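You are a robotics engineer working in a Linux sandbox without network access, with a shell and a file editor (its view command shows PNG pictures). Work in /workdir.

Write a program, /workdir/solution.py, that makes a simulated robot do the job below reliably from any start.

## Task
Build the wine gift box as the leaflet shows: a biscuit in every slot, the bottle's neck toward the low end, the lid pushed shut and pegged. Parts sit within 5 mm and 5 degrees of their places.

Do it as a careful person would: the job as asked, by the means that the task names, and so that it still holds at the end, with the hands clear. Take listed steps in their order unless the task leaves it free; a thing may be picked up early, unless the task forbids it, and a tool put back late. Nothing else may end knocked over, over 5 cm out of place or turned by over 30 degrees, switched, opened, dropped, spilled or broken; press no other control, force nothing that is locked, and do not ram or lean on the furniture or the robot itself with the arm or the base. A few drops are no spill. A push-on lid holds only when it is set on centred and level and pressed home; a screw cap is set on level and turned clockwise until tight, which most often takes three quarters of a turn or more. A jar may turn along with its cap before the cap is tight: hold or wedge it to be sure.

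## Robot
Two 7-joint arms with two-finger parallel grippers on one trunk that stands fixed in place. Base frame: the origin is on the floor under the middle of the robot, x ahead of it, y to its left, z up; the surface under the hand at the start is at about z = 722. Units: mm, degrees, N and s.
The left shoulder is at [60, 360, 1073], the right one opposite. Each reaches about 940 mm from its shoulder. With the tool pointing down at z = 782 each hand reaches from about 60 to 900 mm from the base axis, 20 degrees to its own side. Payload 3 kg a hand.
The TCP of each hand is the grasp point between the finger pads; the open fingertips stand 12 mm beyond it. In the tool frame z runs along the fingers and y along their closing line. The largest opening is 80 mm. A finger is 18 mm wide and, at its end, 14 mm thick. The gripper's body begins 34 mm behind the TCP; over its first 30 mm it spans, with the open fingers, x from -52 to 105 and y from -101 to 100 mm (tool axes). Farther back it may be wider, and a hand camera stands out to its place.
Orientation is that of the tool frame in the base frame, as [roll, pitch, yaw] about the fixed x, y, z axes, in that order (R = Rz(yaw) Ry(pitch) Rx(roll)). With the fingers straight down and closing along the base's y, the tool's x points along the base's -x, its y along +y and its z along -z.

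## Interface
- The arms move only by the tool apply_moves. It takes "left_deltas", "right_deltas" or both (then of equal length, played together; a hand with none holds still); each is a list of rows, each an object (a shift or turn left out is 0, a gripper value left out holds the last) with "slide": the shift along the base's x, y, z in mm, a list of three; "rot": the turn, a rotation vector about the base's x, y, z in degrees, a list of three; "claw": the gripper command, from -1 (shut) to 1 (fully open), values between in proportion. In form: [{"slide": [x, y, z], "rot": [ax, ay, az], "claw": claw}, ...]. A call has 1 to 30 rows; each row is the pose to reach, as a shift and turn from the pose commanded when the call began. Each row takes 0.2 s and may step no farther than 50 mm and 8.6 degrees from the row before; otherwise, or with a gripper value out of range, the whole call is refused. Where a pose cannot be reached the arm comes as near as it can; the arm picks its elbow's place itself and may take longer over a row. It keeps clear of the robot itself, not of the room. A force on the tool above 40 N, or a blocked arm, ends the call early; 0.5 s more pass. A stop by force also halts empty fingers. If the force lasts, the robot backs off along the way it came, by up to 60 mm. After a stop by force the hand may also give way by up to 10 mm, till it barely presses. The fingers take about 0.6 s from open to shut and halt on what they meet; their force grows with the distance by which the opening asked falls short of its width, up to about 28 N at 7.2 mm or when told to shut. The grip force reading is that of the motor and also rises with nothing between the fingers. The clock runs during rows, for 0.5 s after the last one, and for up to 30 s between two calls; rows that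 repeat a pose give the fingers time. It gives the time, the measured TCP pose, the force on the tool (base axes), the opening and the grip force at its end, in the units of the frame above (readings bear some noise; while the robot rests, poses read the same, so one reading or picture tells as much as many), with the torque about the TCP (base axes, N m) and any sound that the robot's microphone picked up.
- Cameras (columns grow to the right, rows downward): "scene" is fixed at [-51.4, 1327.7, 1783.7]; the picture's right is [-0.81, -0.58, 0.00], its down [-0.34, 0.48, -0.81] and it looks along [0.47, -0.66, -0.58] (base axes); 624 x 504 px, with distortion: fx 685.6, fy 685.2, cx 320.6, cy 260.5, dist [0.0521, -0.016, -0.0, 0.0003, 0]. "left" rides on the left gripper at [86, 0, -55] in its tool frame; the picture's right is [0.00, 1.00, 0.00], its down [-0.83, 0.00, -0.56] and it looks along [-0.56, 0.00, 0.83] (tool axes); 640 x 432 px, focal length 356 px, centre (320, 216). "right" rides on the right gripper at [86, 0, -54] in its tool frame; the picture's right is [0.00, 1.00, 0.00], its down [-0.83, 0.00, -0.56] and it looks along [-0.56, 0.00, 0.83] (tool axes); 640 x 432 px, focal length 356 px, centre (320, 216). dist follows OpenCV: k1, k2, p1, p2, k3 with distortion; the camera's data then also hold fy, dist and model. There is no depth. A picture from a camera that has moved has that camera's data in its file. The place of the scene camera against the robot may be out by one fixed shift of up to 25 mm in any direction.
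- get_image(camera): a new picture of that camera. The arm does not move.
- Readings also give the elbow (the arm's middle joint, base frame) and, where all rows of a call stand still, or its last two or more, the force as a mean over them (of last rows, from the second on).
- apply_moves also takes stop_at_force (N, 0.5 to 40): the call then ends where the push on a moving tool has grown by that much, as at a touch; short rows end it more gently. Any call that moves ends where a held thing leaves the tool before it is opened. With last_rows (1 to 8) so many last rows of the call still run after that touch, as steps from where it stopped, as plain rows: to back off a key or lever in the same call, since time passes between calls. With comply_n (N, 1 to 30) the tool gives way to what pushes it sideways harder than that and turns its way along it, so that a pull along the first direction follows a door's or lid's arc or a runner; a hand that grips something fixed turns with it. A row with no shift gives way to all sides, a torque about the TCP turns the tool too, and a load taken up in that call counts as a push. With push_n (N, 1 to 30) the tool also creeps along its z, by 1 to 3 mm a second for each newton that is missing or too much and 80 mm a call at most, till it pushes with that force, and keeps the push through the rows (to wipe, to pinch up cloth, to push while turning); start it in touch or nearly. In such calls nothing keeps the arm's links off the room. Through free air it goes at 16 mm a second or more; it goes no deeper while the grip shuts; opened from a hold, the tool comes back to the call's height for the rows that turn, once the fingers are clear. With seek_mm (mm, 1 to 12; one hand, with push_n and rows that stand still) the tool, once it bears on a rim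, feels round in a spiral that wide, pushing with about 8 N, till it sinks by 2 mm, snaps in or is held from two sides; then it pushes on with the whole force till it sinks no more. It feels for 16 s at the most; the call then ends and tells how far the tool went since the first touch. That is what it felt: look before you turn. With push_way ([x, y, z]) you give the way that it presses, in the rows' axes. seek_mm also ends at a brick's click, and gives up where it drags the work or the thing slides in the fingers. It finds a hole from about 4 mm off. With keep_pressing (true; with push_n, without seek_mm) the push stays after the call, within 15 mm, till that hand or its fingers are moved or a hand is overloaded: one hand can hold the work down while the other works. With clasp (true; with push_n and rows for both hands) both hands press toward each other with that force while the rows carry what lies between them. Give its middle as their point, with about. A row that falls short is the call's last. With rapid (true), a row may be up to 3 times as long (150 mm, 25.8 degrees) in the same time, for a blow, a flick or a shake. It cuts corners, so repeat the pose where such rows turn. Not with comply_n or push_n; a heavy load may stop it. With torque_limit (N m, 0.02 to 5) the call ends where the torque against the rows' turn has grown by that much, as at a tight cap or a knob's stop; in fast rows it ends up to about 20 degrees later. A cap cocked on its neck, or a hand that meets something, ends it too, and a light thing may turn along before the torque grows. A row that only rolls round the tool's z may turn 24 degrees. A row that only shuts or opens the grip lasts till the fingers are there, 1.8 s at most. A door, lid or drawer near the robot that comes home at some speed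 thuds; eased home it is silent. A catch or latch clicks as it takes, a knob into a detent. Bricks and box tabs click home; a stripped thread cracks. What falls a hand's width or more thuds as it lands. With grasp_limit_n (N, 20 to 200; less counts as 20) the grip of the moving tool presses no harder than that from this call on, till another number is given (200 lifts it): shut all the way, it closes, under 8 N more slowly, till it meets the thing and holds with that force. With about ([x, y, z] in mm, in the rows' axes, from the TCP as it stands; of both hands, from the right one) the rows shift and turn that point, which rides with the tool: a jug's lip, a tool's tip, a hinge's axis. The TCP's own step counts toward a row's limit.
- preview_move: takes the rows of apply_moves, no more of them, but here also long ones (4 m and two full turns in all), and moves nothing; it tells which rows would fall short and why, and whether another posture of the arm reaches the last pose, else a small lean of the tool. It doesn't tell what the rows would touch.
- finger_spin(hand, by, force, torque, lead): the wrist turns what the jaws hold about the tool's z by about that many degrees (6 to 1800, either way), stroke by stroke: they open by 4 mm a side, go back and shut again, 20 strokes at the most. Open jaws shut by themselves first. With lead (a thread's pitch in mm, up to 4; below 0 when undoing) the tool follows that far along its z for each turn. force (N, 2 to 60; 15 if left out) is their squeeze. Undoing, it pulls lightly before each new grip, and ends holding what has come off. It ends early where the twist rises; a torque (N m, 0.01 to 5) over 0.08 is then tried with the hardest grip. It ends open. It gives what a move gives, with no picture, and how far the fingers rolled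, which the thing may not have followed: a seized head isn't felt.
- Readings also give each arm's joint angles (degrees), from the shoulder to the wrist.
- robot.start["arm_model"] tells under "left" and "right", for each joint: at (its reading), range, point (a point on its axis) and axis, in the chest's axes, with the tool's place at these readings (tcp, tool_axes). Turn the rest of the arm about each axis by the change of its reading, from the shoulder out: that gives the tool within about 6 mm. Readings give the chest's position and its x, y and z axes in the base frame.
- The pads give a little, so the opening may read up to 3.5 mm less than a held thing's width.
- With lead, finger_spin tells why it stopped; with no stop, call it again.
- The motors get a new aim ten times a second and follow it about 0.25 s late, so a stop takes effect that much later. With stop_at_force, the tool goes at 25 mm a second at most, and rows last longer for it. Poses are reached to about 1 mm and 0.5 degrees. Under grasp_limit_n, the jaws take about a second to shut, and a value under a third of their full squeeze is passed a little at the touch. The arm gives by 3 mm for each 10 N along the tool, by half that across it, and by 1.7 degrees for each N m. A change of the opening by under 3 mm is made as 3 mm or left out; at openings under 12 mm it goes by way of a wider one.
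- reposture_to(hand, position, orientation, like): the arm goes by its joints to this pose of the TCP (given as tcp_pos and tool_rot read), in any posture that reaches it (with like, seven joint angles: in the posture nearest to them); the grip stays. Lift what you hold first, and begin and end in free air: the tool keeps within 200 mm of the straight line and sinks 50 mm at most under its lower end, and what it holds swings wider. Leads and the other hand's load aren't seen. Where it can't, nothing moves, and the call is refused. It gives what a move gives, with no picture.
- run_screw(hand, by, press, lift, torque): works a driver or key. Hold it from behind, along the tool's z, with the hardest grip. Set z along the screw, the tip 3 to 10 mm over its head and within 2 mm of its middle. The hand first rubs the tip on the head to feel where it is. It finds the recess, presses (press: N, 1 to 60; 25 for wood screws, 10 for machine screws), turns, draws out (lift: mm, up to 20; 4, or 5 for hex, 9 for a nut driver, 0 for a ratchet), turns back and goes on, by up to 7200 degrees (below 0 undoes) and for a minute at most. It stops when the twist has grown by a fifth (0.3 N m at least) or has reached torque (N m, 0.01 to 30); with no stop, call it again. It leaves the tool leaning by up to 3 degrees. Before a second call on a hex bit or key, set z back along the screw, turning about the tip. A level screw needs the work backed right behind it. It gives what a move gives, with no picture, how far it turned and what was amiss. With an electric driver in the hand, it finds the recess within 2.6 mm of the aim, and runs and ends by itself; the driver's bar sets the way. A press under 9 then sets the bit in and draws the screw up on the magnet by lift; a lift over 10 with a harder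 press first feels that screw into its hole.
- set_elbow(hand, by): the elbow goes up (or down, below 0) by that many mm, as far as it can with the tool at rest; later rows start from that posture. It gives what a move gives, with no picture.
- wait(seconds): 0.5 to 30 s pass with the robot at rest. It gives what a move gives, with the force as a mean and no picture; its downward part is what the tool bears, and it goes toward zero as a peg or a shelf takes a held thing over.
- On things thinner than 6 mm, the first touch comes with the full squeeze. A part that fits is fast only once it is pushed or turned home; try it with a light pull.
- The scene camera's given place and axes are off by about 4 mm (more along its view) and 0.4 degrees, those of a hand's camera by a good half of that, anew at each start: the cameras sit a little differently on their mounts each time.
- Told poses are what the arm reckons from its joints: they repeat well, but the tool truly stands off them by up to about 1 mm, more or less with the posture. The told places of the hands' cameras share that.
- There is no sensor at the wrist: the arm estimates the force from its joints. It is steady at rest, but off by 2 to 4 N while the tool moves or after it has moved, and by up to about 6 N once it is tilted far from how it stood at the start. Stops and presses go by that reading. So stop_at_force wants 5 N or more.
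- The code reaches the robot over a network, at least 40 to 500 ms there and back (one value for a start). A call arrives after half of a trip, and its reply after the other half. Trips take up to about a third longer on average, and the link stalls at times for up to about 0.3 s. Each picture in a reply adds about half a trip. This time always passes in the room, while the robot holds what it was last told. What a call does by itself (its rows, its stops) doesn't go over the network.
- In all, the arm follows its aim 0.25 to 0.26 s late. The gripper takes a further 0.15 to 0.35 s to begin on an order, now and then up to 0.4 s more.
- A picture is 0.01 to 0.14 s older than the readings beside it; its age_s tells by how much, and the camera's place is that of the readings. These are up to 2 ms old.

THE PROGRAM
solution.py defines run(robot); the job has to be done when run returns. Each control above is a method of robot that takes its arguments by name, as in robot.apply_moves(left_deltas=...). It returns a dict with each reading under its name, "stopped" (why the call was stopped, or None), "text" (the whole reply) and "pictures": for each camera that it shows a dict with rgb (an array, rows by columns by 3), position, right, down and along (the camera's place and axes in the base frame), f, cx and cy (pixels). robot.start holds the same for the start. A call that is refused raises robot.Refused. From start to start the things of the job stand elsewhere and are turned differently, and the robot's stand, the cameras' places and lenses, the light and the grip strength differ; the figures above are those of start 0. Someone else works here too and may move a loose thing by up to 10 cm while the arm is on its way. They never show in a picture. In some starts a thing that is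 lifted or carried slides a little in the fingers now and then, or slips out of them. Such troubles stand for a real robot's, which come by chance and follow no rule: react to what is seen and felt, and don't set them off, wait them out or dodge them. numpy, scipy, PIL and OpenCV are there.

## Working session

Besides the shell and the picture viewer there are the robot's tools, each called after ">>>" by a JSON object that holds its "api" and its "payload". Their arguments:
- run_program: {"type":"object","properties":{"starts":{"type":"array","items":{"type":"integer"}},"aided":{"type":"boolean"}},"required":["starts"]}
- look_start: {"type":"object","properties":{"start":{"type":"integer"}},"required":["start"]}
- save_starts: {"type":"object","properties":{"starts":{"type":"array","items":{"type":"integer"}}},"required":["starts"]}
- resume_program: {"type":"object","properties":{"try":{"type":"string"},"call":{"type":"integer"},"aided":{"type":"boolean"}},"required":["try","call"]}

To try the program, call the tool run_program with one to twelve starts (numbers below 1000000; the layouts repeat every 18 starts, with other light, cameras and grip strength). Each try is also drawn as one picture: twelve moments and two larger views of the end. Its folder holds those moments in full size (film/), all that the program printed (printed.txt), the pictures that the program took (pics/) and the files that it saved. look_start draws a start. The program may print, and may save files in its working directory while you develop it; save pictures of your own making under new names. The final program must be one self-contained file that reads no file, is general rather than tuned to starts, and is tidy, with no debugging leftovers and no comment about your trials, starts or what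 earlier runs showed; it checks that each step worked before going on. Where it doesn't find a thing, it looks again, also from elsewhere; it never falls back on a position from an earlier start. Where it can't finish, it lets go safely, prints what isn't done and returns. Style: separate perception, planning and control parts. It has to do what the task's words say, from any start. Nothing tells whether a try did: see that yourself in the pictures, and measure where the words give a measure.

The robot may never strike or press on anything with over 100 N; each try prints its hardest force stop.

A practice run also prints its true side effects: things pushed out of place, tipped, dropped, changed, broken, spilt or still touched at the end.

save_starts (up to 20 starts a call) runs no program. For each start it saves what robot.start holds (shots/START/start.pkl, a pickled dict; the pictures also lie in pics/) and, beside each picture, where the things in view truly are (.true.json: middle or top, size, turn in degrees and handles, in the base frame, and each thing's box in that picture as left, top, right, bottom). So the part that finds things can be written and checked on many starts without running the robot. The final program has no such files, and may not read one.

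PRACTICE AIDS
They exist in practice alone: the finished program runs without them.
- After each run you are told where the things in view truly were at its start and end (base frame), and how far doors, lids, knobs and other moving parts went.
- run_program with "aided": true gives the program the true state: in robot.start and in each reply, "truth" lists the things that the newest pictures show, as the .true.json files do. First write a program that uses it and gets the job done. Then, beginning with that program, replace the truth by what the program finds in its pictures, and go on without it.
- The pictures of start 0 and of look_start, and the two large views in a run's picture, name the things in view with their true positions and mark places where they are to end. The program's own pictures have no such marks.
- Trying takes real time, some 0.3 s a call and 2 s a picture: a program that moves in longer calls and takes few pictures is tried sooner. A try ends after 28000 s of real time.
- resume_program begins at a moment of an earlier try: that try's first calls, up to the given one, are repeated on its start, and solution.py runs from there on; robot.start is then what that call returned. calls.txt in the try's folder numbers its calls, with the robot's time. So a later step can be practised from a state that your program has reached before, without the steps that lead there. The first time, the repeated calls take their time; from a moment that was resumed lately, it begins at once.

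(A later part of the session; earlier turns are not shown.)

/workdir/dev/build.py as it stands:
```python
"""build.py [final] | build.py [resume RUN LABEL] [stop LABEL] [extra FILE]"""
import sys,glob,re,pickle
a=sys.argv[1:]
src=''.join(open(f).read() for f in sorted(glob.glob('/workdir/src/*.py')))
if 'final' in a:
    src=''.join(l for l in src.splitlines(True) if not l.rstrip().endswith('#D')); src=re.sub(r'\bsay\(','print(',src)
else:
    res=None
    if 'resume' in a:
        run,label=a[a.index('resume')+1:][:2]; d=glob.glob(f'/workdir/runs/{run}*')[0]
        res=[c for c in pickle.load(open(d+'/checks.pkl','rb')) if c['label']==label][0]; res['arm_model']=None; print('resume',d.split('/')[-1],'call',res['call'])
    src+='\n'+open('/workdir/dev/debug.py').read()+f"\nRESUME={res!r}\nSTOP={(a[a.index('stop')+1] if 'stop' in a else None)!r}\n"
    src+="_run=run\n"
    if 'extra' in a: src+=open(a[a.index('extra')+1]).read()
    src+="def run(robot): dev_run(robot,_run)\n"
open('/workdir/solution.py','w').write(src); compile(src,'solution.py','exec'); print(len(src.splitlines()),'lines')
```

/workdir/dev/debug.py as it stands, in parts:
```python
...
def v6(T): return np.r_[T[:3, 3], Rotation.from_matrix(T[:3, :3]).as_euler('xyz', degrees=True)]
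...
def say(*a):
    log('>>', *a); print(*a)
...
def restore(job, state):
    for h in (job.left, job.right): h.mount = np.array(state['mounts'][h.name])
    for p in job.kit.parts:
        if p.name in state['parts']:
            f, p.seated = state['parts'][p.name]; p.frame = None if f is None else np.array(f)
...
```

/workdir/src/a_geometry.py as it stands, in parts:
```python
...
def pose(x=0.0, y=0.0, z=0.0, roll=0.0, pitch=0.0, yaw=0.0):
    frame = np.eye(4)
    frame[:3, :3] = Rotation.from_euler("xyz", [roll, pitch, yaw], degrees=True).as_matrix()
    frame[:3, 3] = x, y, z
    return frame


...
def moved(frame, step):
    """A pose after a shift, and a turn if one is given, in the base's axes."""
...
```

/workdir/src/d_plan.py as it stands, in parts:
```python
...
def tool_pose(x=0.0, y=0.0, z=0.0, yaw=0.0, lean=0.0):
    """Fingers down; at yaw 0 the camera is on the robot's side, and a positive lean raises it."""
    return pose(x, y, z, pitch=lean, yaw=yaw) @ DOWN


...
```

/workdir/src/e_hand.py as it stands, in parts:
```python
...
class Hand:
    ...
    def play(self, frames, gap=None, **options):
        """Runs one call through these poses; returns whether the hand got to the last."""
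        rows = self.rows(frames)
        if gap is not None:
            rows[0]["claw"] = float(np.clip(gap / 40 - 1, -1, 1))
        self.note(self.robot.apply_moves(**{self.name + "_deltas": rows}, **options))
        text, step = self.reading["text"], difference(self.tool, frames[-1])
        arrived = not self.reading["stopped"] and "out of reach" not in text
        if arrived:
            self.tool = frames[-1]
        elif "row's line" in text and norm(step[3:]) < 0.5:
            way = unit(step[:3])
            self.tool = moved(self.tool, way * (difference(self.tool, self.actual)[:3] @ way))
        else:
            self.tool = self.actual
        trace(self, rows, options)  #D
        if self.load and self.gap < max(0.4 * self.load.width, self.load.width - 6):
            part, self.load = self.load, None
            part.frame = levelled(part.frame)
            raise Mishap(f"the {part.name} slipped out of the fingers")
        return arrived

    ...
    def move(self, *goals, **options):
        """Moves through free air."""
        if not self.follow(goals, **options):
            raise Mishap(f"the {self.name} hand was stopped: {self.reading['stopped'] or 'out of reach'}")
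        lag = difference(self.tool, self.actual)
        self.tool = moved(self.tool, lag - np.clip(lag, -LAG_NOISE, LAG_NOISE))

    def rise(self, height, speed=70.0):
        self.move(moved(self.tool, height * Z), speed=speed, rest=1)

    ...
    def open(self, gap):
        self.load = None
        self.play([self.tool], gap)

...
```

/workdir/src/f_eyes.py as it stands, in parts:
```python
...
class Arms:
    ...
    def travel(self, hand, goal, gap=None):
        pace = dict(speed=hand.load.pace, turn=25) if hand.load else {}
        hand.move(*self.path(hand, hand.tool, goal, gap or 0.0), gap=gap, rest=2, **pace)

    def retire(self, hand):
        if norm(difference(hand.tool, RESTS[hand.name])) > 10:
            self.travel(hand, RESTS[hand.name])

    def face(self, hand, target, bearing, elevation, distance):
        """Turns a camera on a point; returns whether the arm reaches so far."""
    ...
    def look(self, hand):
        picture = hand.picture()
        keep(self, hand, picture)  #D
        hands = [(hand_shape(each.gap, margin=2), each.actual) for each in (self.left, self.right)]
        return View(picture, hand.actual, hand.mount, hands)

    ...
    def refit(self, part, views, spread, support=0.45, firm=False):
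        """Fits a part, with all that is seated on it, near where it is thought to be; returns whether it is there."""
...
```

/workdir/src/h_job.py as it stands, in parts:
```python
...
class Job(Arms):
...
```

```bash
cd /workdir
for d in runs/0{19,2,3,4}*; do f=$d/printed.txt; [ -f $f ] || continue; if grep -q "DROP\|TOPPLE\|^plan\|plan {" $f; then continue; fi; s=$(grep -o "the [a-z 0-9]* slipped out" $f | sed 's/the //; s/ slipped out//' | tr '\n' ','); [ -n "$s" ] && echo "$(basename $d): $s -> $(grep -h "The box is built\|Stopped:" $f | cut -c1-70 | tail -1)"; done; ls -d runs/0{19,2,3,4}* | wc -l
```

```text
019_start17: neck yoke, -> 
019_start8: biscuit 6, -> 
020_start8: near side, -> The box is built.
023_start21: biscuit 1, -> Stopped: the peg could not be put in its place. Not done: peg.
025_start29: far side, -> Stopped: the bottom was not found. Not done: bottle, start_lid, shut_l
025_start33: far side,low end, -> The box is built.
025_start36: low end, -> The box is built.
031_start71: biscuit 4,neck yoke, -> Stopped: the low end is not seen in its place on the finished box. Not
031_start74: biscuit 5, -> Stopped: the low end is not seen in its place on the finished box. Not
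031_start77: low end,body yoke,body yoke, -> Stopped: the low end is not seen in its place on the finished box. Not
031_start79: biscuit 3, -> Stopped: the biscuit 3 could not be put in its place. Not done: biscui
032_start79: biscuit 4, -> The box is built.
036_start106: low end, -> The box is built.
036_start108: lid, -> The box is built.
036_start109: biscuit 6,neck yoke, -> Stopped: the neck yoke could not be put in its place. Not done: neck y
036_start111: near side, -> The box is built.
038_start83: biscuit 6, -> The box is built.
038_start86: body yoke,neck yoke, -> The box is built.
039_start114: far side, -> Stopped: the far side was not found. Not done: far side, near side, ta
039_start115: body yoke, -> Stopped: the body yoke could not be put in its place. Not done: body y
039_start118: far side, -> The box is built.
039_start121: low end, -> The box is built.
048_start126: bottle, -> The box is built.
048_start130: tall end, -> Stopped: the tall end could not be put in its place. Not done: tall en
148
```

```bash
cd /workdir && sed -n 255,292p runs/048_start130/calls.txt | tr '\n' ';'; ls runs/048_start130/pics/*.png | tail -42 | head -14 | xargs -n1 basename | tr '\n' ' '; cat dev/v.py; cat dev/debug.py
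```

```text
255 509.4 s apply_moves;256 509.8 s get_image;257 510.6 s preview_move;258 514.4 s apply_moves;259 514.8 s get_image;260 522.5 s preview_move;261 527.6 s apply_moves;262 528.1 s get_image;263 538.3 s preview_move;264 541.5 s apply_moves;265 541.9 s get_image;266 543.5 s apply_moves;267 545.6 s apply_moves;268 547.1 s apply_moves;269 548.4 s apply_moves;270 549.9 s apply_moves;271 552.1 s apply_moves;272 554.2 s apply_moves;273 555.0 s preview_move;274 559.1 s apply_moves;275 559.6 s get_image;276 560.4 s preview_move;277 563.7 s apply_moves;278 564.2 s get_image;279 568.5 s preview_move;280 574.1 s apply_moves;281 574.5 s get_image;282 577.0 s apply_moves;283 577.7 s preview_move;284 581.9 s apply_moves;285 582.3 s get_image;286 583.1 s preview_move;287 586.4 s apply_moves;288 587.0 s get_image;289 591.9 s preview_move;290 596.5 s apply_moves;291 597.0 s get_image;292 604.6 s preview_move;242_left.png 243_right.png 248_left.png 249_right.png 253_left.png 262_left.png 266_left.png 267_right.png 268_left.png 271_left.png 272_right.png 275_left.png 276_right.png 280_left.png exec(open('/workdir/dev/vis.py').read())
S=pickle.load(open(glob.glob(f'/workdir/runs/{sys.argv[1]}*/shots.pkl')[0],'rb'))
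ims=[]
for i in map(int,sys.argv[2:]):
    im=S[i]['picture']['rgb'].copy(); cv2.putText(im,f"{i} #{S[i]['call']}",(4,14),0,.5,(0,255,0)); ims.append(im)
save(ims,cols=3 if len(ims)>4 else 2 if len(ims)>1 else 1)
# ---- development harness
import pickle as _pk, time as _time, os as _os
np.set_printoptions(suppress=True, precision=2, linewidth=220)
_S = dict(calls=0, shots=[], quiet=False, t0=_time.time(), checks=[])
import warnings as _w; _w.filterwarnings("ignore", message="Gimbal")
def v6(T): return np.r_[T[:3, 3], Rotation.from_matrix(T[:3, :3]).as_euler('xyz', degrees=True)]
def log(*a):
    with open('log.txt', 'a') as f: print(*a, file=f)
def say(*a):
    log('>>', *a); print(*a)
def trace(h, rows, options):
    r = h.reading; n = h.name; last = rows[-1]
    extra = {k: v for k, v in r.items() if 'sound' in k or 'since' in k}
    log(f"#{_S['calls']} t{r['time']} {n[0]} n{len(rows)}", np.array(last.get('slide', [])), np.array(last.get('rot', [])), rows[0].get('claw', ''), options or '', '->', np.array(r[n + '_tcp_pos']), 'lag', difference(h.tool, h.actual)[:3].round(1), np.array(r[n + '_tool_rot']),
        'F', np.array(r[n + '_wrist_force']), 'T', np.array(r[n + '_torque']), 'gap', r[n + '_finger_gap'], r[n + '_finger_force'], 'q4,7', r[n + '_joint angles'][3], r[n + '_joint angles'][6], r['stopped'] or '', extra or '')
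    if r['stopped'] or 'seek_mm' in options: log('   TEXT', ' | '.join(l for l in r['text'].splitlines() if not l.startswith(('left_', 'right_', 'chest', 'time'))))
def keep(arms, h, picture):
    log(f"#{_S['calls']} picture {len(_S['shots'])}", h.name)
    _S['shots'].append(dict(picture=picture, tool=h.actual, cmd=h.tool, mount=h.mount, gap=h.gap, hands=[(x.gap,x.actual) for x in (arms.left,arms.right)], frames={p.name:p.frame for p in arms.kit.parts}, hand=h.name, call=_S['calls'], truth=_S.get('truth')))
def truth(*names):
    T = [t for t in _S.get('truth') or [] if any(n in t['name'] or (n.isdigit() and 'biscuit' in t['name']) for n in names)]
    if T: log('   truth', *[(*[int(c) for c in t['centre']], int(t['yaw']), t['tilt']) for t in T])
def show(what, fit, ref=None):
    log('   fit', what, v6(fit.frame) if ref is None else offset(ref, fit.frame), f'{fit.matched:.0f}/{fit.visible}')
class _Counted:
    def __init__(s, robot): s._r = robot
    def __getattr__(s, k):
        v = getattr(s._r, k)
        if k in ('start', 'Refused') or not callable(v): return v
        def call(*a, **kw):
            _S['calls'] += 1
            r = v(*a, **kw)
            if k == 'preview_move' and 'short' in r['text']: log('   preview', r['text'][:130])
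            if k == 'get_image':
                _S['truth'] = r.get('truth')
                if len(_S['shots']) == 0: log('keys', list(r))
            return r
        return call
def checkpoint(job, label):
    _S['checks'].append(dict(label=label, call=_S['calls'], state=job_state(job)))
    _pk.dump(_S['checks'], open('checks.pkl', 'wb')); log(f"== {label} at call {_S['calls']} t={job.left.reading['time']} real {_time.time() - _S['t0']:.0f}")
def job_state(job):
    return dict(mounts={h.name: h.mount.tolist() for h in (job.left, job.right)}, parts={p.name: (None if p.frame is None else p.frame.tolist(), p.seated) for p in job.kit.parts})
def restore(job, state):
    for h in (job.left, job.right): h.mount = np.array(state['mounts'][h.name])
    for p in job.kit.parts:
        if p.name in state['parts']:
            f, p.seated = state['parts'][p.name]; p.frame = None if f is None else np.array(f)
class _Stop(BaseException): pass
_steps = Job.steps
def _dev_steps(job):
    st = [(l.replace(' ', '_'), f) for l, f in _steps(job)]
    if RESUME:
        restore(job, RESUME['state']); st = st[[s[0] for s in st].index(RESUME['label']) + 1:]
    def wrap(l, f):
        def g():
            f(); checkpoint(job, l)
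            if l == STOP: raise _Stop
        return g
    return [(l, wrap(l, f)) for l, f in st]
Job.steps = _dev_steps
def dev_run(robot, body):
    if RESUME:
        _S['calls'] = RESUME['call']
        r = robot.wait(seconds=0.5); st = dict(r); st['arm_model'] = RESUME['arm_model']
        st['pictures'] = {n: robot.get_image(camera=n)['pictures'][n] for n in ('left', 'right')}
        _S['calls'] += 3
    c = _Counted(robot)
    if RESUME: c.start = st
    try: body(c)
    except _Stop: pass
    except Exception:
        import traceback; say(traceback.format_exc()[-900:])
    finally:
        _pk.dump(_S['shots'], open('shots.pkl', 'wb')); print('real', round(_time.time() - _S['t0']), 'calls', _S['calls'], 'pictures', len(_S['shots']))
```

```bash
cd /workdir && cat src/c_vision.py; python3 - <<'E'
import cv2,glob,numpy as np
fs=sorted(glob.glob('runs/048_start130/pics/*_left.png'))
fs=[f for f in fs if 296<int(f.split('/')[-1][:3])<325][:6]
ims=[cv2.resize(cv2.imread(f),None,fx=.75,fy=.75) for f in fs]
for f,i in zip(fs,ims): cv2.putText(i,f.split('/')[-1],(4,14),0,.5,(0,255,0))
cv2.imwrite('/tmp/m.png',np.vstack([np.hstack(ims[:3]),np.hstack(ims[3:6])]))
E
```

```text
# ======================================================================================
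# Perception: fitting shapes to pictures
# ======================================================================================

PROFILE_STEP = 0.5


def camera_pose(picture):
    frame = np.eye(4)
    axes = np.array([picture["right"], picture["down"], picture["along"]], float).T
    frame[:3, :3] = Rotation.from_matrix(axes).as_matrix()
    frame[:3, 3] = picture["position"]
    return frame


class View:
    """A hand camera's picture, with the tool's pose, the camera's mount on it and the hands that block the sight."""

    def __init__(self, picture, tool, mount, hands):
        self.rgb = np.asarray(picture["rgb"], np.float32)
        self.focal = np.array([picture["f"], picture.get("fy", picture["f"])])
        self.centre = np.array([picture["cx"], picture["cy"]]) - 0.5
        self.lens = np.asarray(picture.get("dist", np.zeros(5)), float)
        self.tool, self.mount, self.hands = tool, mount, hands

    @property
    def camera(self):
        return self.tool @ self.mount

    def project(self, points):
        local = place(inv(self.camera), points)
        flat = local[..., :2] / np.maximum(local[..., 2:], 1.0)
        square = np.minimum((flat ** 2).sum(-1, keepdims=True), 2.0)
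        return flat * (1 + self.lens[0] * square + self.lens[1] * square ** 2) * self.focal + self.centre

    def ray(self, pixel):
        flat = (np.asarray(pixel, float) - self.centre) / self.focal
        square = flat @ flat
        flat = flat / (1 + self.lens[0] * square + self.lens[1] * square ** 2)
        return unit(self.camera[:3, :3] @ np.r_[flat, 1.0])

    def shows(self, points, border=3):
        pixels = self.project(points)
        ahead = place(inv(self.camera), points)[..., 2] > 15
        return ahead & ((pixels > border) & (pixels < np.array(self.rgb.shape[1::-1]) - border)).all(-1)

    def colours(self, pixels):
        grid = pixels.reshape(-1, pixels.shape[-2], 2).astype(np.float32)
        values = cv2.remap(self.rgb, grid, None, cv2.INTER_LINEAR, borderMode=cv2.BORDER_REPLICATE)
        return values.reshape(*pixels.shape[:-1], 3)

    def tinted(self):
        """The view with a picture of how brown things are, whatever light or shade they are in."""
        view = copy(self)
        red, _, blue = np.moveaxis(cv2.GaussianBlur(self.rgb, (0, 0), 0.7) + 12, -1, 0)
        view.rgb = np.dstack([100 * red / blue] * 3)
        return view

    def hidden(self, points, bodies):
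        """Which points lie behind a hand or one of these (shape, pose) bodies."""
        covered = np.zeros(len(points), bool)
        for shape, frame in [*bodies, *self.hands]:
            for own, low, high in shape.blocks:
                back = inv(frame @ own)
                eye = place(back, self.camera[:3, 3])
                sight = place(back, points) - eye + 1e-9
                near, far = (low + 0.3 - eye) / sight, (high - 0.3 - eye) / sight
                enters, leaves = np.minimum(near, far).max(1), np.maximum(near, far).min(1)
                covered |= (enters < leaves) & (enters < 1) & (enters > 0)
        return covered


class Probe:
    """How sharply a picture changes across each visible edge piece of a posed shape."""

    def __init__(self, view, shape, frame, others, spread):
        eye = place(inv(frame), view.camera[:3, 3])
        edges = shape.edges_from(eye)
        ends = place(frame, edges[:, :6].reshape(-1, 3))
        seen = view.shows(ends) & ~view.hidden(ends, [*others, (shape, frame)])
        facing = (unit(eye - edges[:, :3]) * edges[:, 6:9]).sum(1) > 0.2
        long_enough = norm(np.diff(view.project(ends).reshape(-1, 2, 2), axis=1)[:, 0], axis=1) > 2
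        edges = edges[seen.reshape(-1, 2).all(1) & facing & long_enough]
        self.view, self.count = view, len(edges)
        if not self.count:
            return
        self.points = (edges[:, :3] + edges[:, 3:6]) / 2
        self.pixels = view.project(place(frame, self.points))
        dots = view.project(place(frame, np.linspace(edges[:, :3], edges[:, 3:6], 11, axis=1)[:, 1:-1]))
        normals = unit(dots[:, -1] - dots[:, 0]) @ np.array([[0, 1], [-1, 0]])
        inward = view.project(place(frame, self.points + 0.2 * edges[:, 9:12])) - self.pixels
        self.normals = normals * np.sign((normals * inward).sum(1))[:, None]
        self.rates = np.stack([self.shift(frame @ nudge(0.01 * step)) / 0.01 for step in np.eye(6)], 1)
        self.reach = int(min(np.max(np.abs(self.rates) @ spread) + 5, 70))
        self.steps = np.arange(-self.reach, self.reach + 0.1, PROFILE_STEP)
        across = self.steps[None, None, :, None] * self.normals[:, None, None]
        colours = view.colours(dots[:, :, None] + across).mean(1)
        slope = gaussian_filter1d(colours, 1.4, axis=1, order=1, mode="nearest") / PROFILE_STEP
        tone, grey = edges[:, 12:], slope.mean(2)
        change = np.hypot(grey, 1.5 * norm(slope - grey[..., None], axis=2))
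        self.slope = np.where(tone == EITHER, change, np.maximum(tone * grey, 0))
        contrast = self.slope / (uniform_filter1d(colours.mean(2), 13, axis=1) + 25)
        self.strength = contrast ** 2 / (contrast ** 2 + 0.035 ** 2)

    def shift(self, frame):
        """How far each piece moves across itself in the picture when the shape takes this pose."""
        return ((self.view.project(place(frame, self.points)) - self.pixels) * self.normals).sum(1)

    def peaks(self):
        inner = self.slope[:, 1:-1]
        tops = (inner >= self.slope[:, :-2]) & (inner > self.slope[:, 2:])
        return np.pad(tops, ((0, 0), (1, 1))) * self.strength

    def scores(self, steps, cell):
        """The edge strength that the shape gathers after each of these small steps."""
        peaks = self.peaks()
        widths = np.round(norm(self.rates * cell, axis=1) / 2 / PROFILE_STEP).astype(int)
        total = np.zeros(len(steps), np.float32)
        for row, rate, width in zip(peaks, self.rates, widths):
            row = gaussian_filter1d(maximum_filter1d(row, 2 * width + 3), 1.0)
            total += np.interp(steps @ rate, self.steps, row, left=0, right=0)
        return total

    def nearest(self, window):
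        """For each piece the place of the best edge within the window, and that edge's strength."""
        worth = self.peaks() * np.exp(-0.5 * (self.steps / (0.7 * window)) ** 2) * (np.abs(self.steps) <= window)
        rows, best = np.arange(self.count), np.clip(worth.argmax(1), 1, len(self.steps) - 2)
        before, top, after = (self.slope[rows, best + k] for k in (-1, 0, 1))
        fraction = np.clip(0.5 * (before - after) / np.minimum(before - 2 * top + after, -1e-6), -1, 1)
        return self.steps[best] + fraction * PROFILE_STEP, self.strength[rows, best] * (worth.max(1) > 0)


@dataclass
class Fit:
    frame: np.ndarray
    visible: int = 0
    matched: float = 0.0
    marks: tuple = ()

    @property
    def support(self):
        """The share of the visible edge pieces that the picture bears out."""
        return self.matched / max(self.visible, 1)

    def good(self, support=0.5, pieces=8):
        return bool(self.support >= support and self.matched >= pieces)


def merit(fit):
    return fit.matched * fit.support


def probes_of(views, shape, frame, others, spread):
    probes = [Probe(view, shape, frame, others, spread) for view in views]
    return [probe for probe in probes if probe.count]


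def best_step(probes, spread, cells=40000):
    """Searches the poses within the spread, first coarsely and then finely, for the best edge score."""
    rates = np.percentile(np.abs(np.concatenate([probe.rates for probe in probes])), 90, axis=0)
    best, extent = np.zeros(6), np.array(spread, float)
    for _ in range(2):
        grain = 0.7
        while np.prod(2 * np.round(extent * rates / grain) + 1) > cells:
            grain *= 1.15
        halves = np.round(extent * rates / grain).astype(int)
        cell = np.where(halves > 0, extent / np.maximum(halves, 1), 0)
        axes = [middle + size * np.arange(-half, half + 1) for middle, size, half in zip(best, cell, halves)]
        steps = np.stack(np.meshgrid(*axes, indexing="ij"), -1).reshape(-1, 6)
        score = sum(probe.scores(steps, cell) for probe in probes)
        score = score - 0.02 * score.max() * ((steps / (spread + 1e-6)) ** 2).sum(1)
        best = steps[score.argmax()]
        if grain < 1:
            break
        extent = np.minimum(extent, 2 * grain / (rates + 1e-6))
    return best


def fit_shape(views, shape, guess, spread, others=(), pivot=np.eye(4)):
    """Finds a shape's pose near a guess; spread bounds the shift and turn about the pivot, in its axes."""
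    spread = np.array(spread, float)
    shape = Group([(shape, np.eye(4))], pivot)
    guess = guess @ pivot
    probes = probes_of(views, shape, guess, others, spread)
    if not probes:
        return Fit(guess @ inv(pivot))
    frame = guess @ nudge(best_step(probes, spread))
    prior = np.diag(1 / (0.5 * spread + 1e-4) ** 2)
    for window in (3.0, 2.0, 1.5, 1.5):
        probes = probes_of(views, shape, frame, others, np.zeros(6))
        if not probes:
            return Fit(guess @ inv(pivot))
        found = [probe.nearest(window) for probe in probes]
        misses, strengths = (np.concatenate(part) for part in zip(*found))
        rates = np.concatenate([probe.rates for probe in probes])
        step = np.zeros(6)
        for _ in range(6):
            left = misses - rates @ step
            weights = strengths / (1 + (left / (0.3 * window)) ** 2) ** 2 / 0.6 ** 2
            information = rates.T @ (weights[:, None] * rates) + prior
            step = np.linalg.solve(information, rates.T @ (weights * misses) - prior @ offset(guess, frame))
        frame = frame @ nudge(step)
    marks = [(probe.view, place(pivot, probe.points), probe.pixels + miss[:, None] * probe.normals,
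              probe.normals, strength) for probe, (miss, strength) in zip(probes, found)]
    matched = (np.minimum(2 * strengths, 1) * (np.abs(left) < 1.0)).sum()
    return Fit(frame @ inv(pivot), len(misses), matched, marks)


def calibrate(mount, fits):
    """The camera's mount, and the pose of a level thing, that best explain its edges as seen from many sides."""
    frame = levelled(fits[0].frame)

    def unpack(values):
        return mount @ nudge(values[:6]), frame @ pose(*values[6:9], yaw=values[9])

    def misses(values):
        trial, thing = unpack(values)
        errors = [values[:3] / 10, values[3:6] / 2]
        for view, points, pixels, normals, strengths in (mark for fit in fits for mark in fit.marks):
            view.mount = trial
            errors.append(((view.project(place(thing, points)) - pixels) * normals).sum(1) * strengths)
        return np.concatenate(errors)

    return unpack(least_squares(misses, np.zeros(10), loss="soft_l1", f_scale=0.5).x)


def centred_on_fingers(view, gap):
    """The camera's mount, shifted sideways so that the fingers are where the picture shows them."""
    view = copy(view)
    view.hands = []
    fits = [fit_shape([view], pad_shape(way * (gap / 2 + 9.8)), view.tool, (0, 4, 0, 0, 0, 0)) for way in (-1, 1)]
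    shift = np.mean([offset(view.tool, fit.frame)[1] for fit in fits])
    log("   fingers", np.array([(offset(view.tool, fit.frame)[1], fit.matched) for fit in fits]).ravel())  #D
    return pose(y=-shift) @ view.mount if all(fit.good(0.7, 3) for fit in fits) else view.mount


# ======================================================================================
# Perception: searching far and wide
# ======================================================================================

DIRECTIONS = 16


def edge_maps(view, xs, ys, z):
    """For each direction, how clearly a picture brightens that way on a level plane."""
    fine = [np.linspace(axis[0], axis[-1], 2 * len(axis) - 1) for axis in (xs, ys)]
    points = np.stack([*np.meshgrid(*fine, indexing="ij"), np.full((len(fine[0]), len(fine[1])), z)], -1)
    shade = gaussian_filter(np.log(view.colours(view.project(points)).mean(-1) + 25), 0.8)
    along_x, along_y = np.gradient(shade)
    square = along_x ** 2 + along_y ** 2
    strength = view.shows(points, 8) * square / (square + 0.04 ** 2)
    angle = np.degrees(np.arctan2(along_y, along_x))
    layers = (strength * (np.abs(wrapped(angle - 360 * k / DIRECTIONS)) < 20) for k in range(DIRECTIONS))
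    return np.array([cv2.dilate(layer.astype(np.float32), np.ones((3, 3)))[::2, ::2] for layer in layers])


def edge_ways(edges, sight):
    """The direction that leads across each edge into its face, as seen along the sight on a level plane."""
    along, inward = (vectors[:, :2] - np.outer(vectors[:, 2], sight[:2] / sight[2])
                     for vectors in (edges[:, 3:6] - edges[:, :3], edges[:, 9:12]))
    across = along @ np.array([[0, 1], [-1, 0]])
    across *= np.where((across * inward).sum(1) < 0, -1, 1)[:, None]
    return np.round(np.arctan2(across[:, 1], across[:, 0]) * DIRECTIONS / (2 * np.pi)).astype(int)


def candidates(views, shape, middle, radius, cell, count, tops_only=False):
    """The level poses round a point and as high as it, at any heading, where the shape's flatter edges fit best."""
    edges = shape.edges_from(1000 * Z)
    edges = edges[edges[:, 8] > 0.75 if tops_only else np.abs(unit(edges[:, 3:6] - edges[:, :3])[:, 2]) < 0.65]
    edges = edges[::len(edges) // 110 + 1]
    levels = 2 * np.round((edges[:, 2] + edges[:, 5]) / 4)
    extent = norm(edges[:, :2] + edges[:, 3:5], axis=1).max() / 2
    inner, border = int(radius / cell), int(extent / cell) + 2
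    xs, ys = (centre + cell * np.arange(-inner - border, inner + border + 1) for centre in middle[:2])
    maps = [{level: edge_maps(view, xs, ys, middle[2] + level) for level in set(levels)} for view in views]
    size, found = 2 * inner + 1, []
    for yaw in np.arange(0, 360, min(6.0, np.degrees(1.3 * cell / extent))):
        turned = place(pose(yaw=yaw), edges[:, :12].reshape(-1, 3)).reshape(-1, 12)
        cells = border + np.round((turned[:, :2] + turned[:, 3:5]) / 2 / cell).astype(int)
        score = np.zeros((size, size), np.float32)
        for view, layers in zip(views, maps):
            sight = unit(middle - view.camera[:3, 3])
            pieces = zip(cells, edge_ways(turned, sight), levels, edges[:, 12])
            for (i, j), way, level, tone in compress(pieces, turned[:, 6:9] @ sight < -0.2):
                bright, dark = (layers[level][(way + turn) % DIRECTIONS, i:i + size, j:j + size]
                                for turn in (0, DIRECTIONS // 2))
                score += bright if tone == BRIGHT else dark if tone == DARK else np.maximum(bright, dark)
        tops = np.argwhere((score == maximum_filter(score, 9)) & (score > 0.6 * score.max()))
        found += sorted((score[i, j], xs[border + i], ys[border + j], yaw) for i, j in tops)[-20:]
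    chosen = []
    for _, x, y, yaw in sorted(found, reverse=True):
        if len(chosen) < count and all(np.hypot(x - u, y - v) > 3 * cell or abs(wrapped(yaw - w)) > 15
                                       for u, v, w in chosen):
            chosen.append((x, y, yaw))
    return [pose(x, y, middle[2], yaw=yaw) for x, y, yaw in chosen]


def best_fit(views, shape, guesses, spread, others=(), pivot=np.eye(4)):
    fits = [fit_shape(views, shape, guess, spread, others, pivot) for guess in guesses]
    return max(fits, key=merit, default=Fit(np.eye(4)))


def track(views, shape, guess, spread, wider, wide_spread, others=(), pivot=np.eye(4)):
    """Fits a shape close to the guess, unless a search round the wider guesses explains the pictures clearly better."""
    close = fit_shape(views, shape, guess, spread, others, pivot)
    if close.good(0.8):
        return close
    wide = best_fit(views, shape, wider, wide_spread, others, pivot)
    return wide if merit(wide) > 1.25 * merit(close) + 2 and wide.support > close.support + 0.1 else close


def patches(view, mask, z, areas, longest):
    """The pose at this height, along its length, of each patch of a mask that has a fitting size, and its pixels."""
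    count, labels = cv2.connectedComponents(mask.astype(np.uint8))
    eye = view.camera[:3, 3]
    for patch in (labels == label for label in range(1, count)):
        pixels = np.argwhere(patch)[:, ::-1]
        middle = pixels.mean(0)
        rays = np.array([view.ray(middle + step) for step in (0, np.linalg.svd(pixels - middle, False)[2][0])])
        spot, ahead = eye + rays * (z - eye[2]) / np.minimum(rays[:, 2:], -1e-3)
        scale = norm(spot - eye) * (rays[0] @ view.camera[:3, 2]) ** 1.5 / view.focal[0]
        if areas[0] < len(pixels) * scale ** 2 < areas[1] and np.ptp(pixels, axis=0).max() * scale < longest:
            if norm(spot - eye) < 600:
                yield pose(*spot, yaw=np.degrees(np.arctan2(*(ahead - spot)[1::-1]))), patch


def brown_spots(view, heights, known):
    """The poses at these heights of the picture's brown spots of about a biscuit's size, but for the known biscuits."""
    tint = view.tinted().rgb[..., 0].copy()
    for frame in known:
        if view.shows(frame[:3, 3], -40):
            outline = cv2.convexHull(view.project(place(frame, BISCUIT.edges[:, :3])).astype(np.int32))
            cv2.fillConvexPoly(tint, outline, 0)
            cv2.polylines(tint, [outline], True, 0, 3)
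    masks = (binary_opening(tint > level, np.ones((3, 3))) for level in (145, 162, 180))
    return [spot for mask in masks for z in heights for spot, _ in patches(view, mask, z, (150, 1300), 75)]


def red_spots(view, z):
    """The points at this height behind the picture's orange-red spots of about the peg's size."""
    red, green, blue = np.moveaxis(cv2.GaussianBlur(view.rgb, (0, 0), 1.0) + 4, -1, 0)
    mask = (red > 1.45 * green) & (red > green + 25) & (red - green > 0.74 * (red - blue))
    return [spot[:3, 3] for spot, patch in patches(view, mask, z, (80, 800), 60)
            if np.median((red / green)[patch]) < 3.3]


def biscuit_fits(views, middle, surfaces, known, others):
    """The best fits of a standing and of a lying biscuit to the brown spots round a point."""
    def spots(shape, yaw):
        heights = np.add(surfaces, shape.foot)
        return [spot @ pose(yaw=yaw) for view in views for spot in brown_spots(view, heights, known)
                if norm(spot[:2, 3] - middle[:2]) < 130]

    both = [*views, *(view.tinted() for view in views)]
    return (best_fit(both, BISCUIT, spots(BISCUIT, 0), (8, 6, 7, 3, 2, 12), others),
            best_fit(both, FALLEN_BISCUIT, spots(FALLEN_BISCUIT, 90), (5, 5, 3, 3, 3, 12), others))


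def peg_fits(views, middle, surfaces, others):
    """The best fits of a standing and of a lying peg to the red spots round a point."""
    def heads(height):
        return [spot for z in surfaces for view in views for spot in red_spots(view, z + height)
                if norm(spot[:2] - middle[:2]) < 60]

    standing = [pose(*(spot - PEG_HEAD * Z)) for spot in heads(PEG_HEAD)]
    lying = [pose(*spot, yaw=yaw) for spot in heads(FALLEN_PEG.foot) for yaw in range(0, 360, 30)]
    return (best_fit(views, PEG, standing, (5, 5, 4, 0, 0, 0), others),
            best_fit(views, FALLEN_PEG, lying, (5, 5, 2, 0, 0, 18), others))
```

View /tmp/m.png

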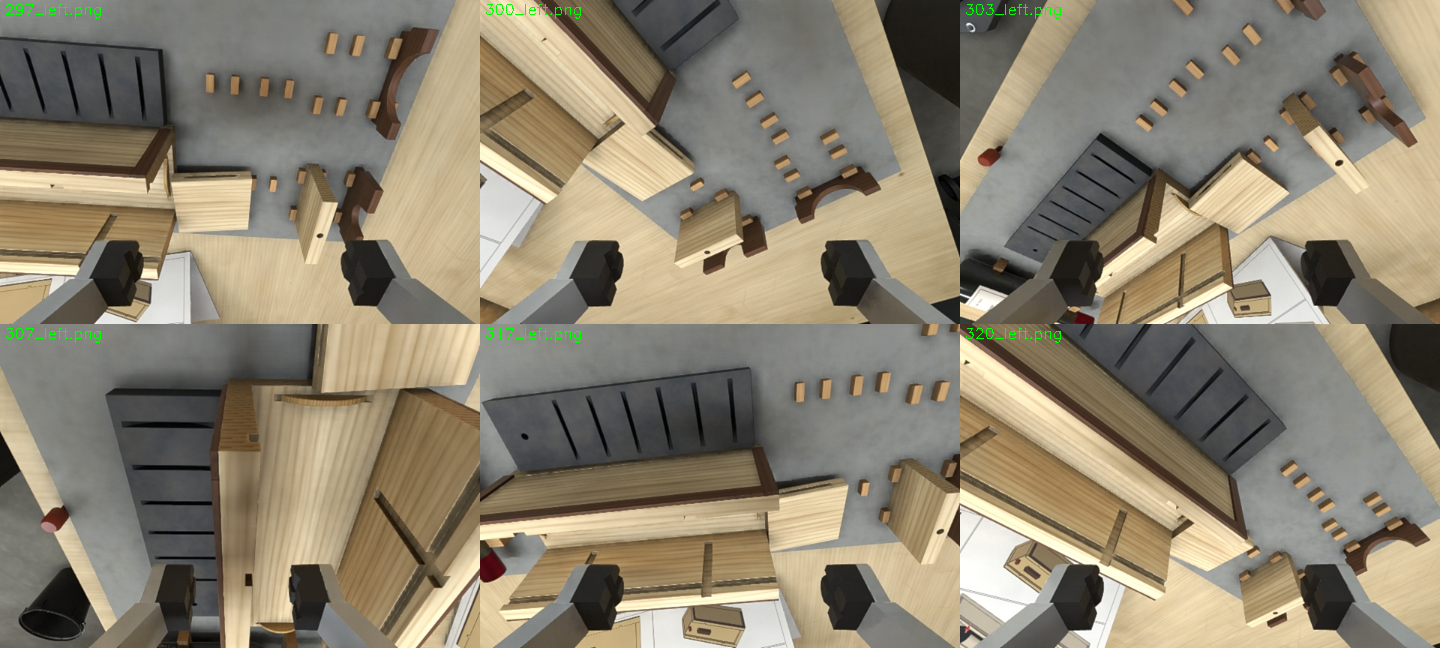

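```bash
cd /workdir && cat > /tmp/x_corner.py <<'E'
def _test(job):
    kit, hand, lid = job.kit, job.right, job.kit.lid
    job.retire(job.left)
    for depth, limit in ((22, None), (30, 20)):
        corner = lid.frame @ pose(-135, -49.5, 3, yaw=45)
        goal = corner @ tool_pose(depth - 9, 0, 3)
        job.travel(hand, moved(goal, 30 * Z), gap=2 * depth + 14)
        job.look(hand)
        hand.move(goal, speed=40, rest=2)
        o = dict(grasp_limit_n=limit) if limit else {}
        hand.play([hand.tool], 0.0, **o); say('gap', hand.gap, hand.reading['right_finger_force'])
        for _ in range(3):
            hand.play([hand.tool] * 5); say('gap', hand.gap, hand.reading['right_finger_force'])
        job.look(hand)
        hand.open(70); hand.rise(40)
        job.face(hand, lid.frame[:3, 3], 0, 60, 250)
        job.refit(lid, [job.look(hand)], (25, 25, 2, 0, 0, 15)); say(v6(lid.frame))
Job.steps = lambda job: (restore(job, RESUME['state']), [('t', partial(_test, job))])[1]
E
python3 dev/build.py resume 038_start91 low_end extra /tmp/x_corner.py
```

```text
resume 038_start91 call 318
2122 lines
```

>>> {"api": "resume_program", "payload": {"try": "038_start91", "call": 318}}

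```text
start 91: the program ran to its end; ended at 526 s after 31 calls; force stops 0; side effects: none; picture: runs/049_start91/film.png
truly, at the start (base frame, mm): beech biscuit middle [675.0, 305.0, 749.0], turned 0.0 degrees; beech biscuit middle [675.0, 271.0, 749.0], turned 0.0 degrees; beech biscuit middle [675.0, 237.0, 749.0], turned 0.0 degrees; beech biscuit middle [675.0, 203.0, 749.0], turned 0.0 degrees; beech biscuit middle [675.0, 169.0, 749.0], turned 0.0 degrees; beech biscuit middle [675.0, 135.0, 749.0], turned 0.0 degrees; trimmed box side middle [725.0, 384.0, 779.0], turned 0.0 degrees; trimmed box side middle [725.0, 439.0, 779.0], turned 0.0 degrees; tall box end middle [650.0, 498.0, 779.0], turned 0.0 degrees; low box end middle [800.0, 498.0, 771.0], turned 0.0 degrees; walnut body yoke middle [650.0, 555.0, 754.0], turned 0.0 degrees; walnut neck yoke middle [800.0, 555.0, 761.0], turned 0.0 degrees; small wine bottle middle [725.0, -25.0, 769.0], turned 0.0 degrees; thin pine lid middle [725.0, -145.0, 759.0], turned 0.0 degrees; red lid peg middle [569.0, 295.0, 750.0], turned 144.0 degrees; gift box parts board middle [725.0, 190.0, 743.0], turned -90.0 degrees
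truly, at the end (base frame, mm): trimmed box side middle [724.0, 194.0, 797.0], turned -90.0 degrees; trimmed box side middle [834.0, 193.0, 797.0], turned 90.0 degrees; tall box end middle [779.0, 329.0, 797.0], turned 0.0 degrees; low box end middle [778.0, 58.0, 789.0], turned 0.0 degrees; walnut body yoke middle [651.0, 559.0, 754.0], turned 0.0 degrees; walnut neck yoke middle [801.0, 559.0, 761.0], turned 0.0 degrees; small wine bottle middle [724.0, -21.0, 769.0], turned 0.0 degrees; thin pine lid middle [766.0, -123.0, 759.0], turned -3.0 degrees; red lid peg middle [569.0, 299.0, 750.0], turned 144.0 degrees; gift box parts board middle [725.0, 194.0, 743.0], turned -90.0 degrees
gap 0.0 33.2
gap 0.0 33.3
gap 0.0 33.3
gap 0.0 33.5
[ 743.27 -137.37  746.63    0.      0.     -2.41]
gap 0.0 15.8
gap 0.0 15.3
gap 0.0 15.4
gap 0.0 15.8
[ 766.28 -123.37  746.62    0.      0.     -2.46]
The box is built.
real 52 calls 349 pictures 6
```

```bash
cd /workdir
sed '/^_WHEN=/,$d' dev/x_drop.py > /tmp/x_b.py && cat >> /tmp/x_b.py <<'E'
_WHEN=(1.0,4.5)
_GROUPS=[(['biscuit 1','biscuit 3','biscuit 5'],'biscuit_6'),(['biscuit 2','biscuit 4','biscuit 6'],'biscuit_6')]
E
python3 dev/build.py extra /tmp/x_b.py; cat dev/lg.sh
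```

```text
2137 lines
#!/bin/bash
# lg.sh RUN FROM_PATTERN NTH LINES
grep -v "picture\|TEXT" /workdir/runs/$1/log.txt | sed -E "s/ T \[[^]]*\]//; s/ q4,7 [-0-9. ]*/ /; s/ +/ /g; s/stop_at_force/sf/" | awk -v p="$2" -v n="$3" '$0~p{c++} c>=n' | grep -v "gap 80\.[0-9] 0\|gap 79\.[0-9] 0" | cut -c1-${5:-190} | head -$4
```

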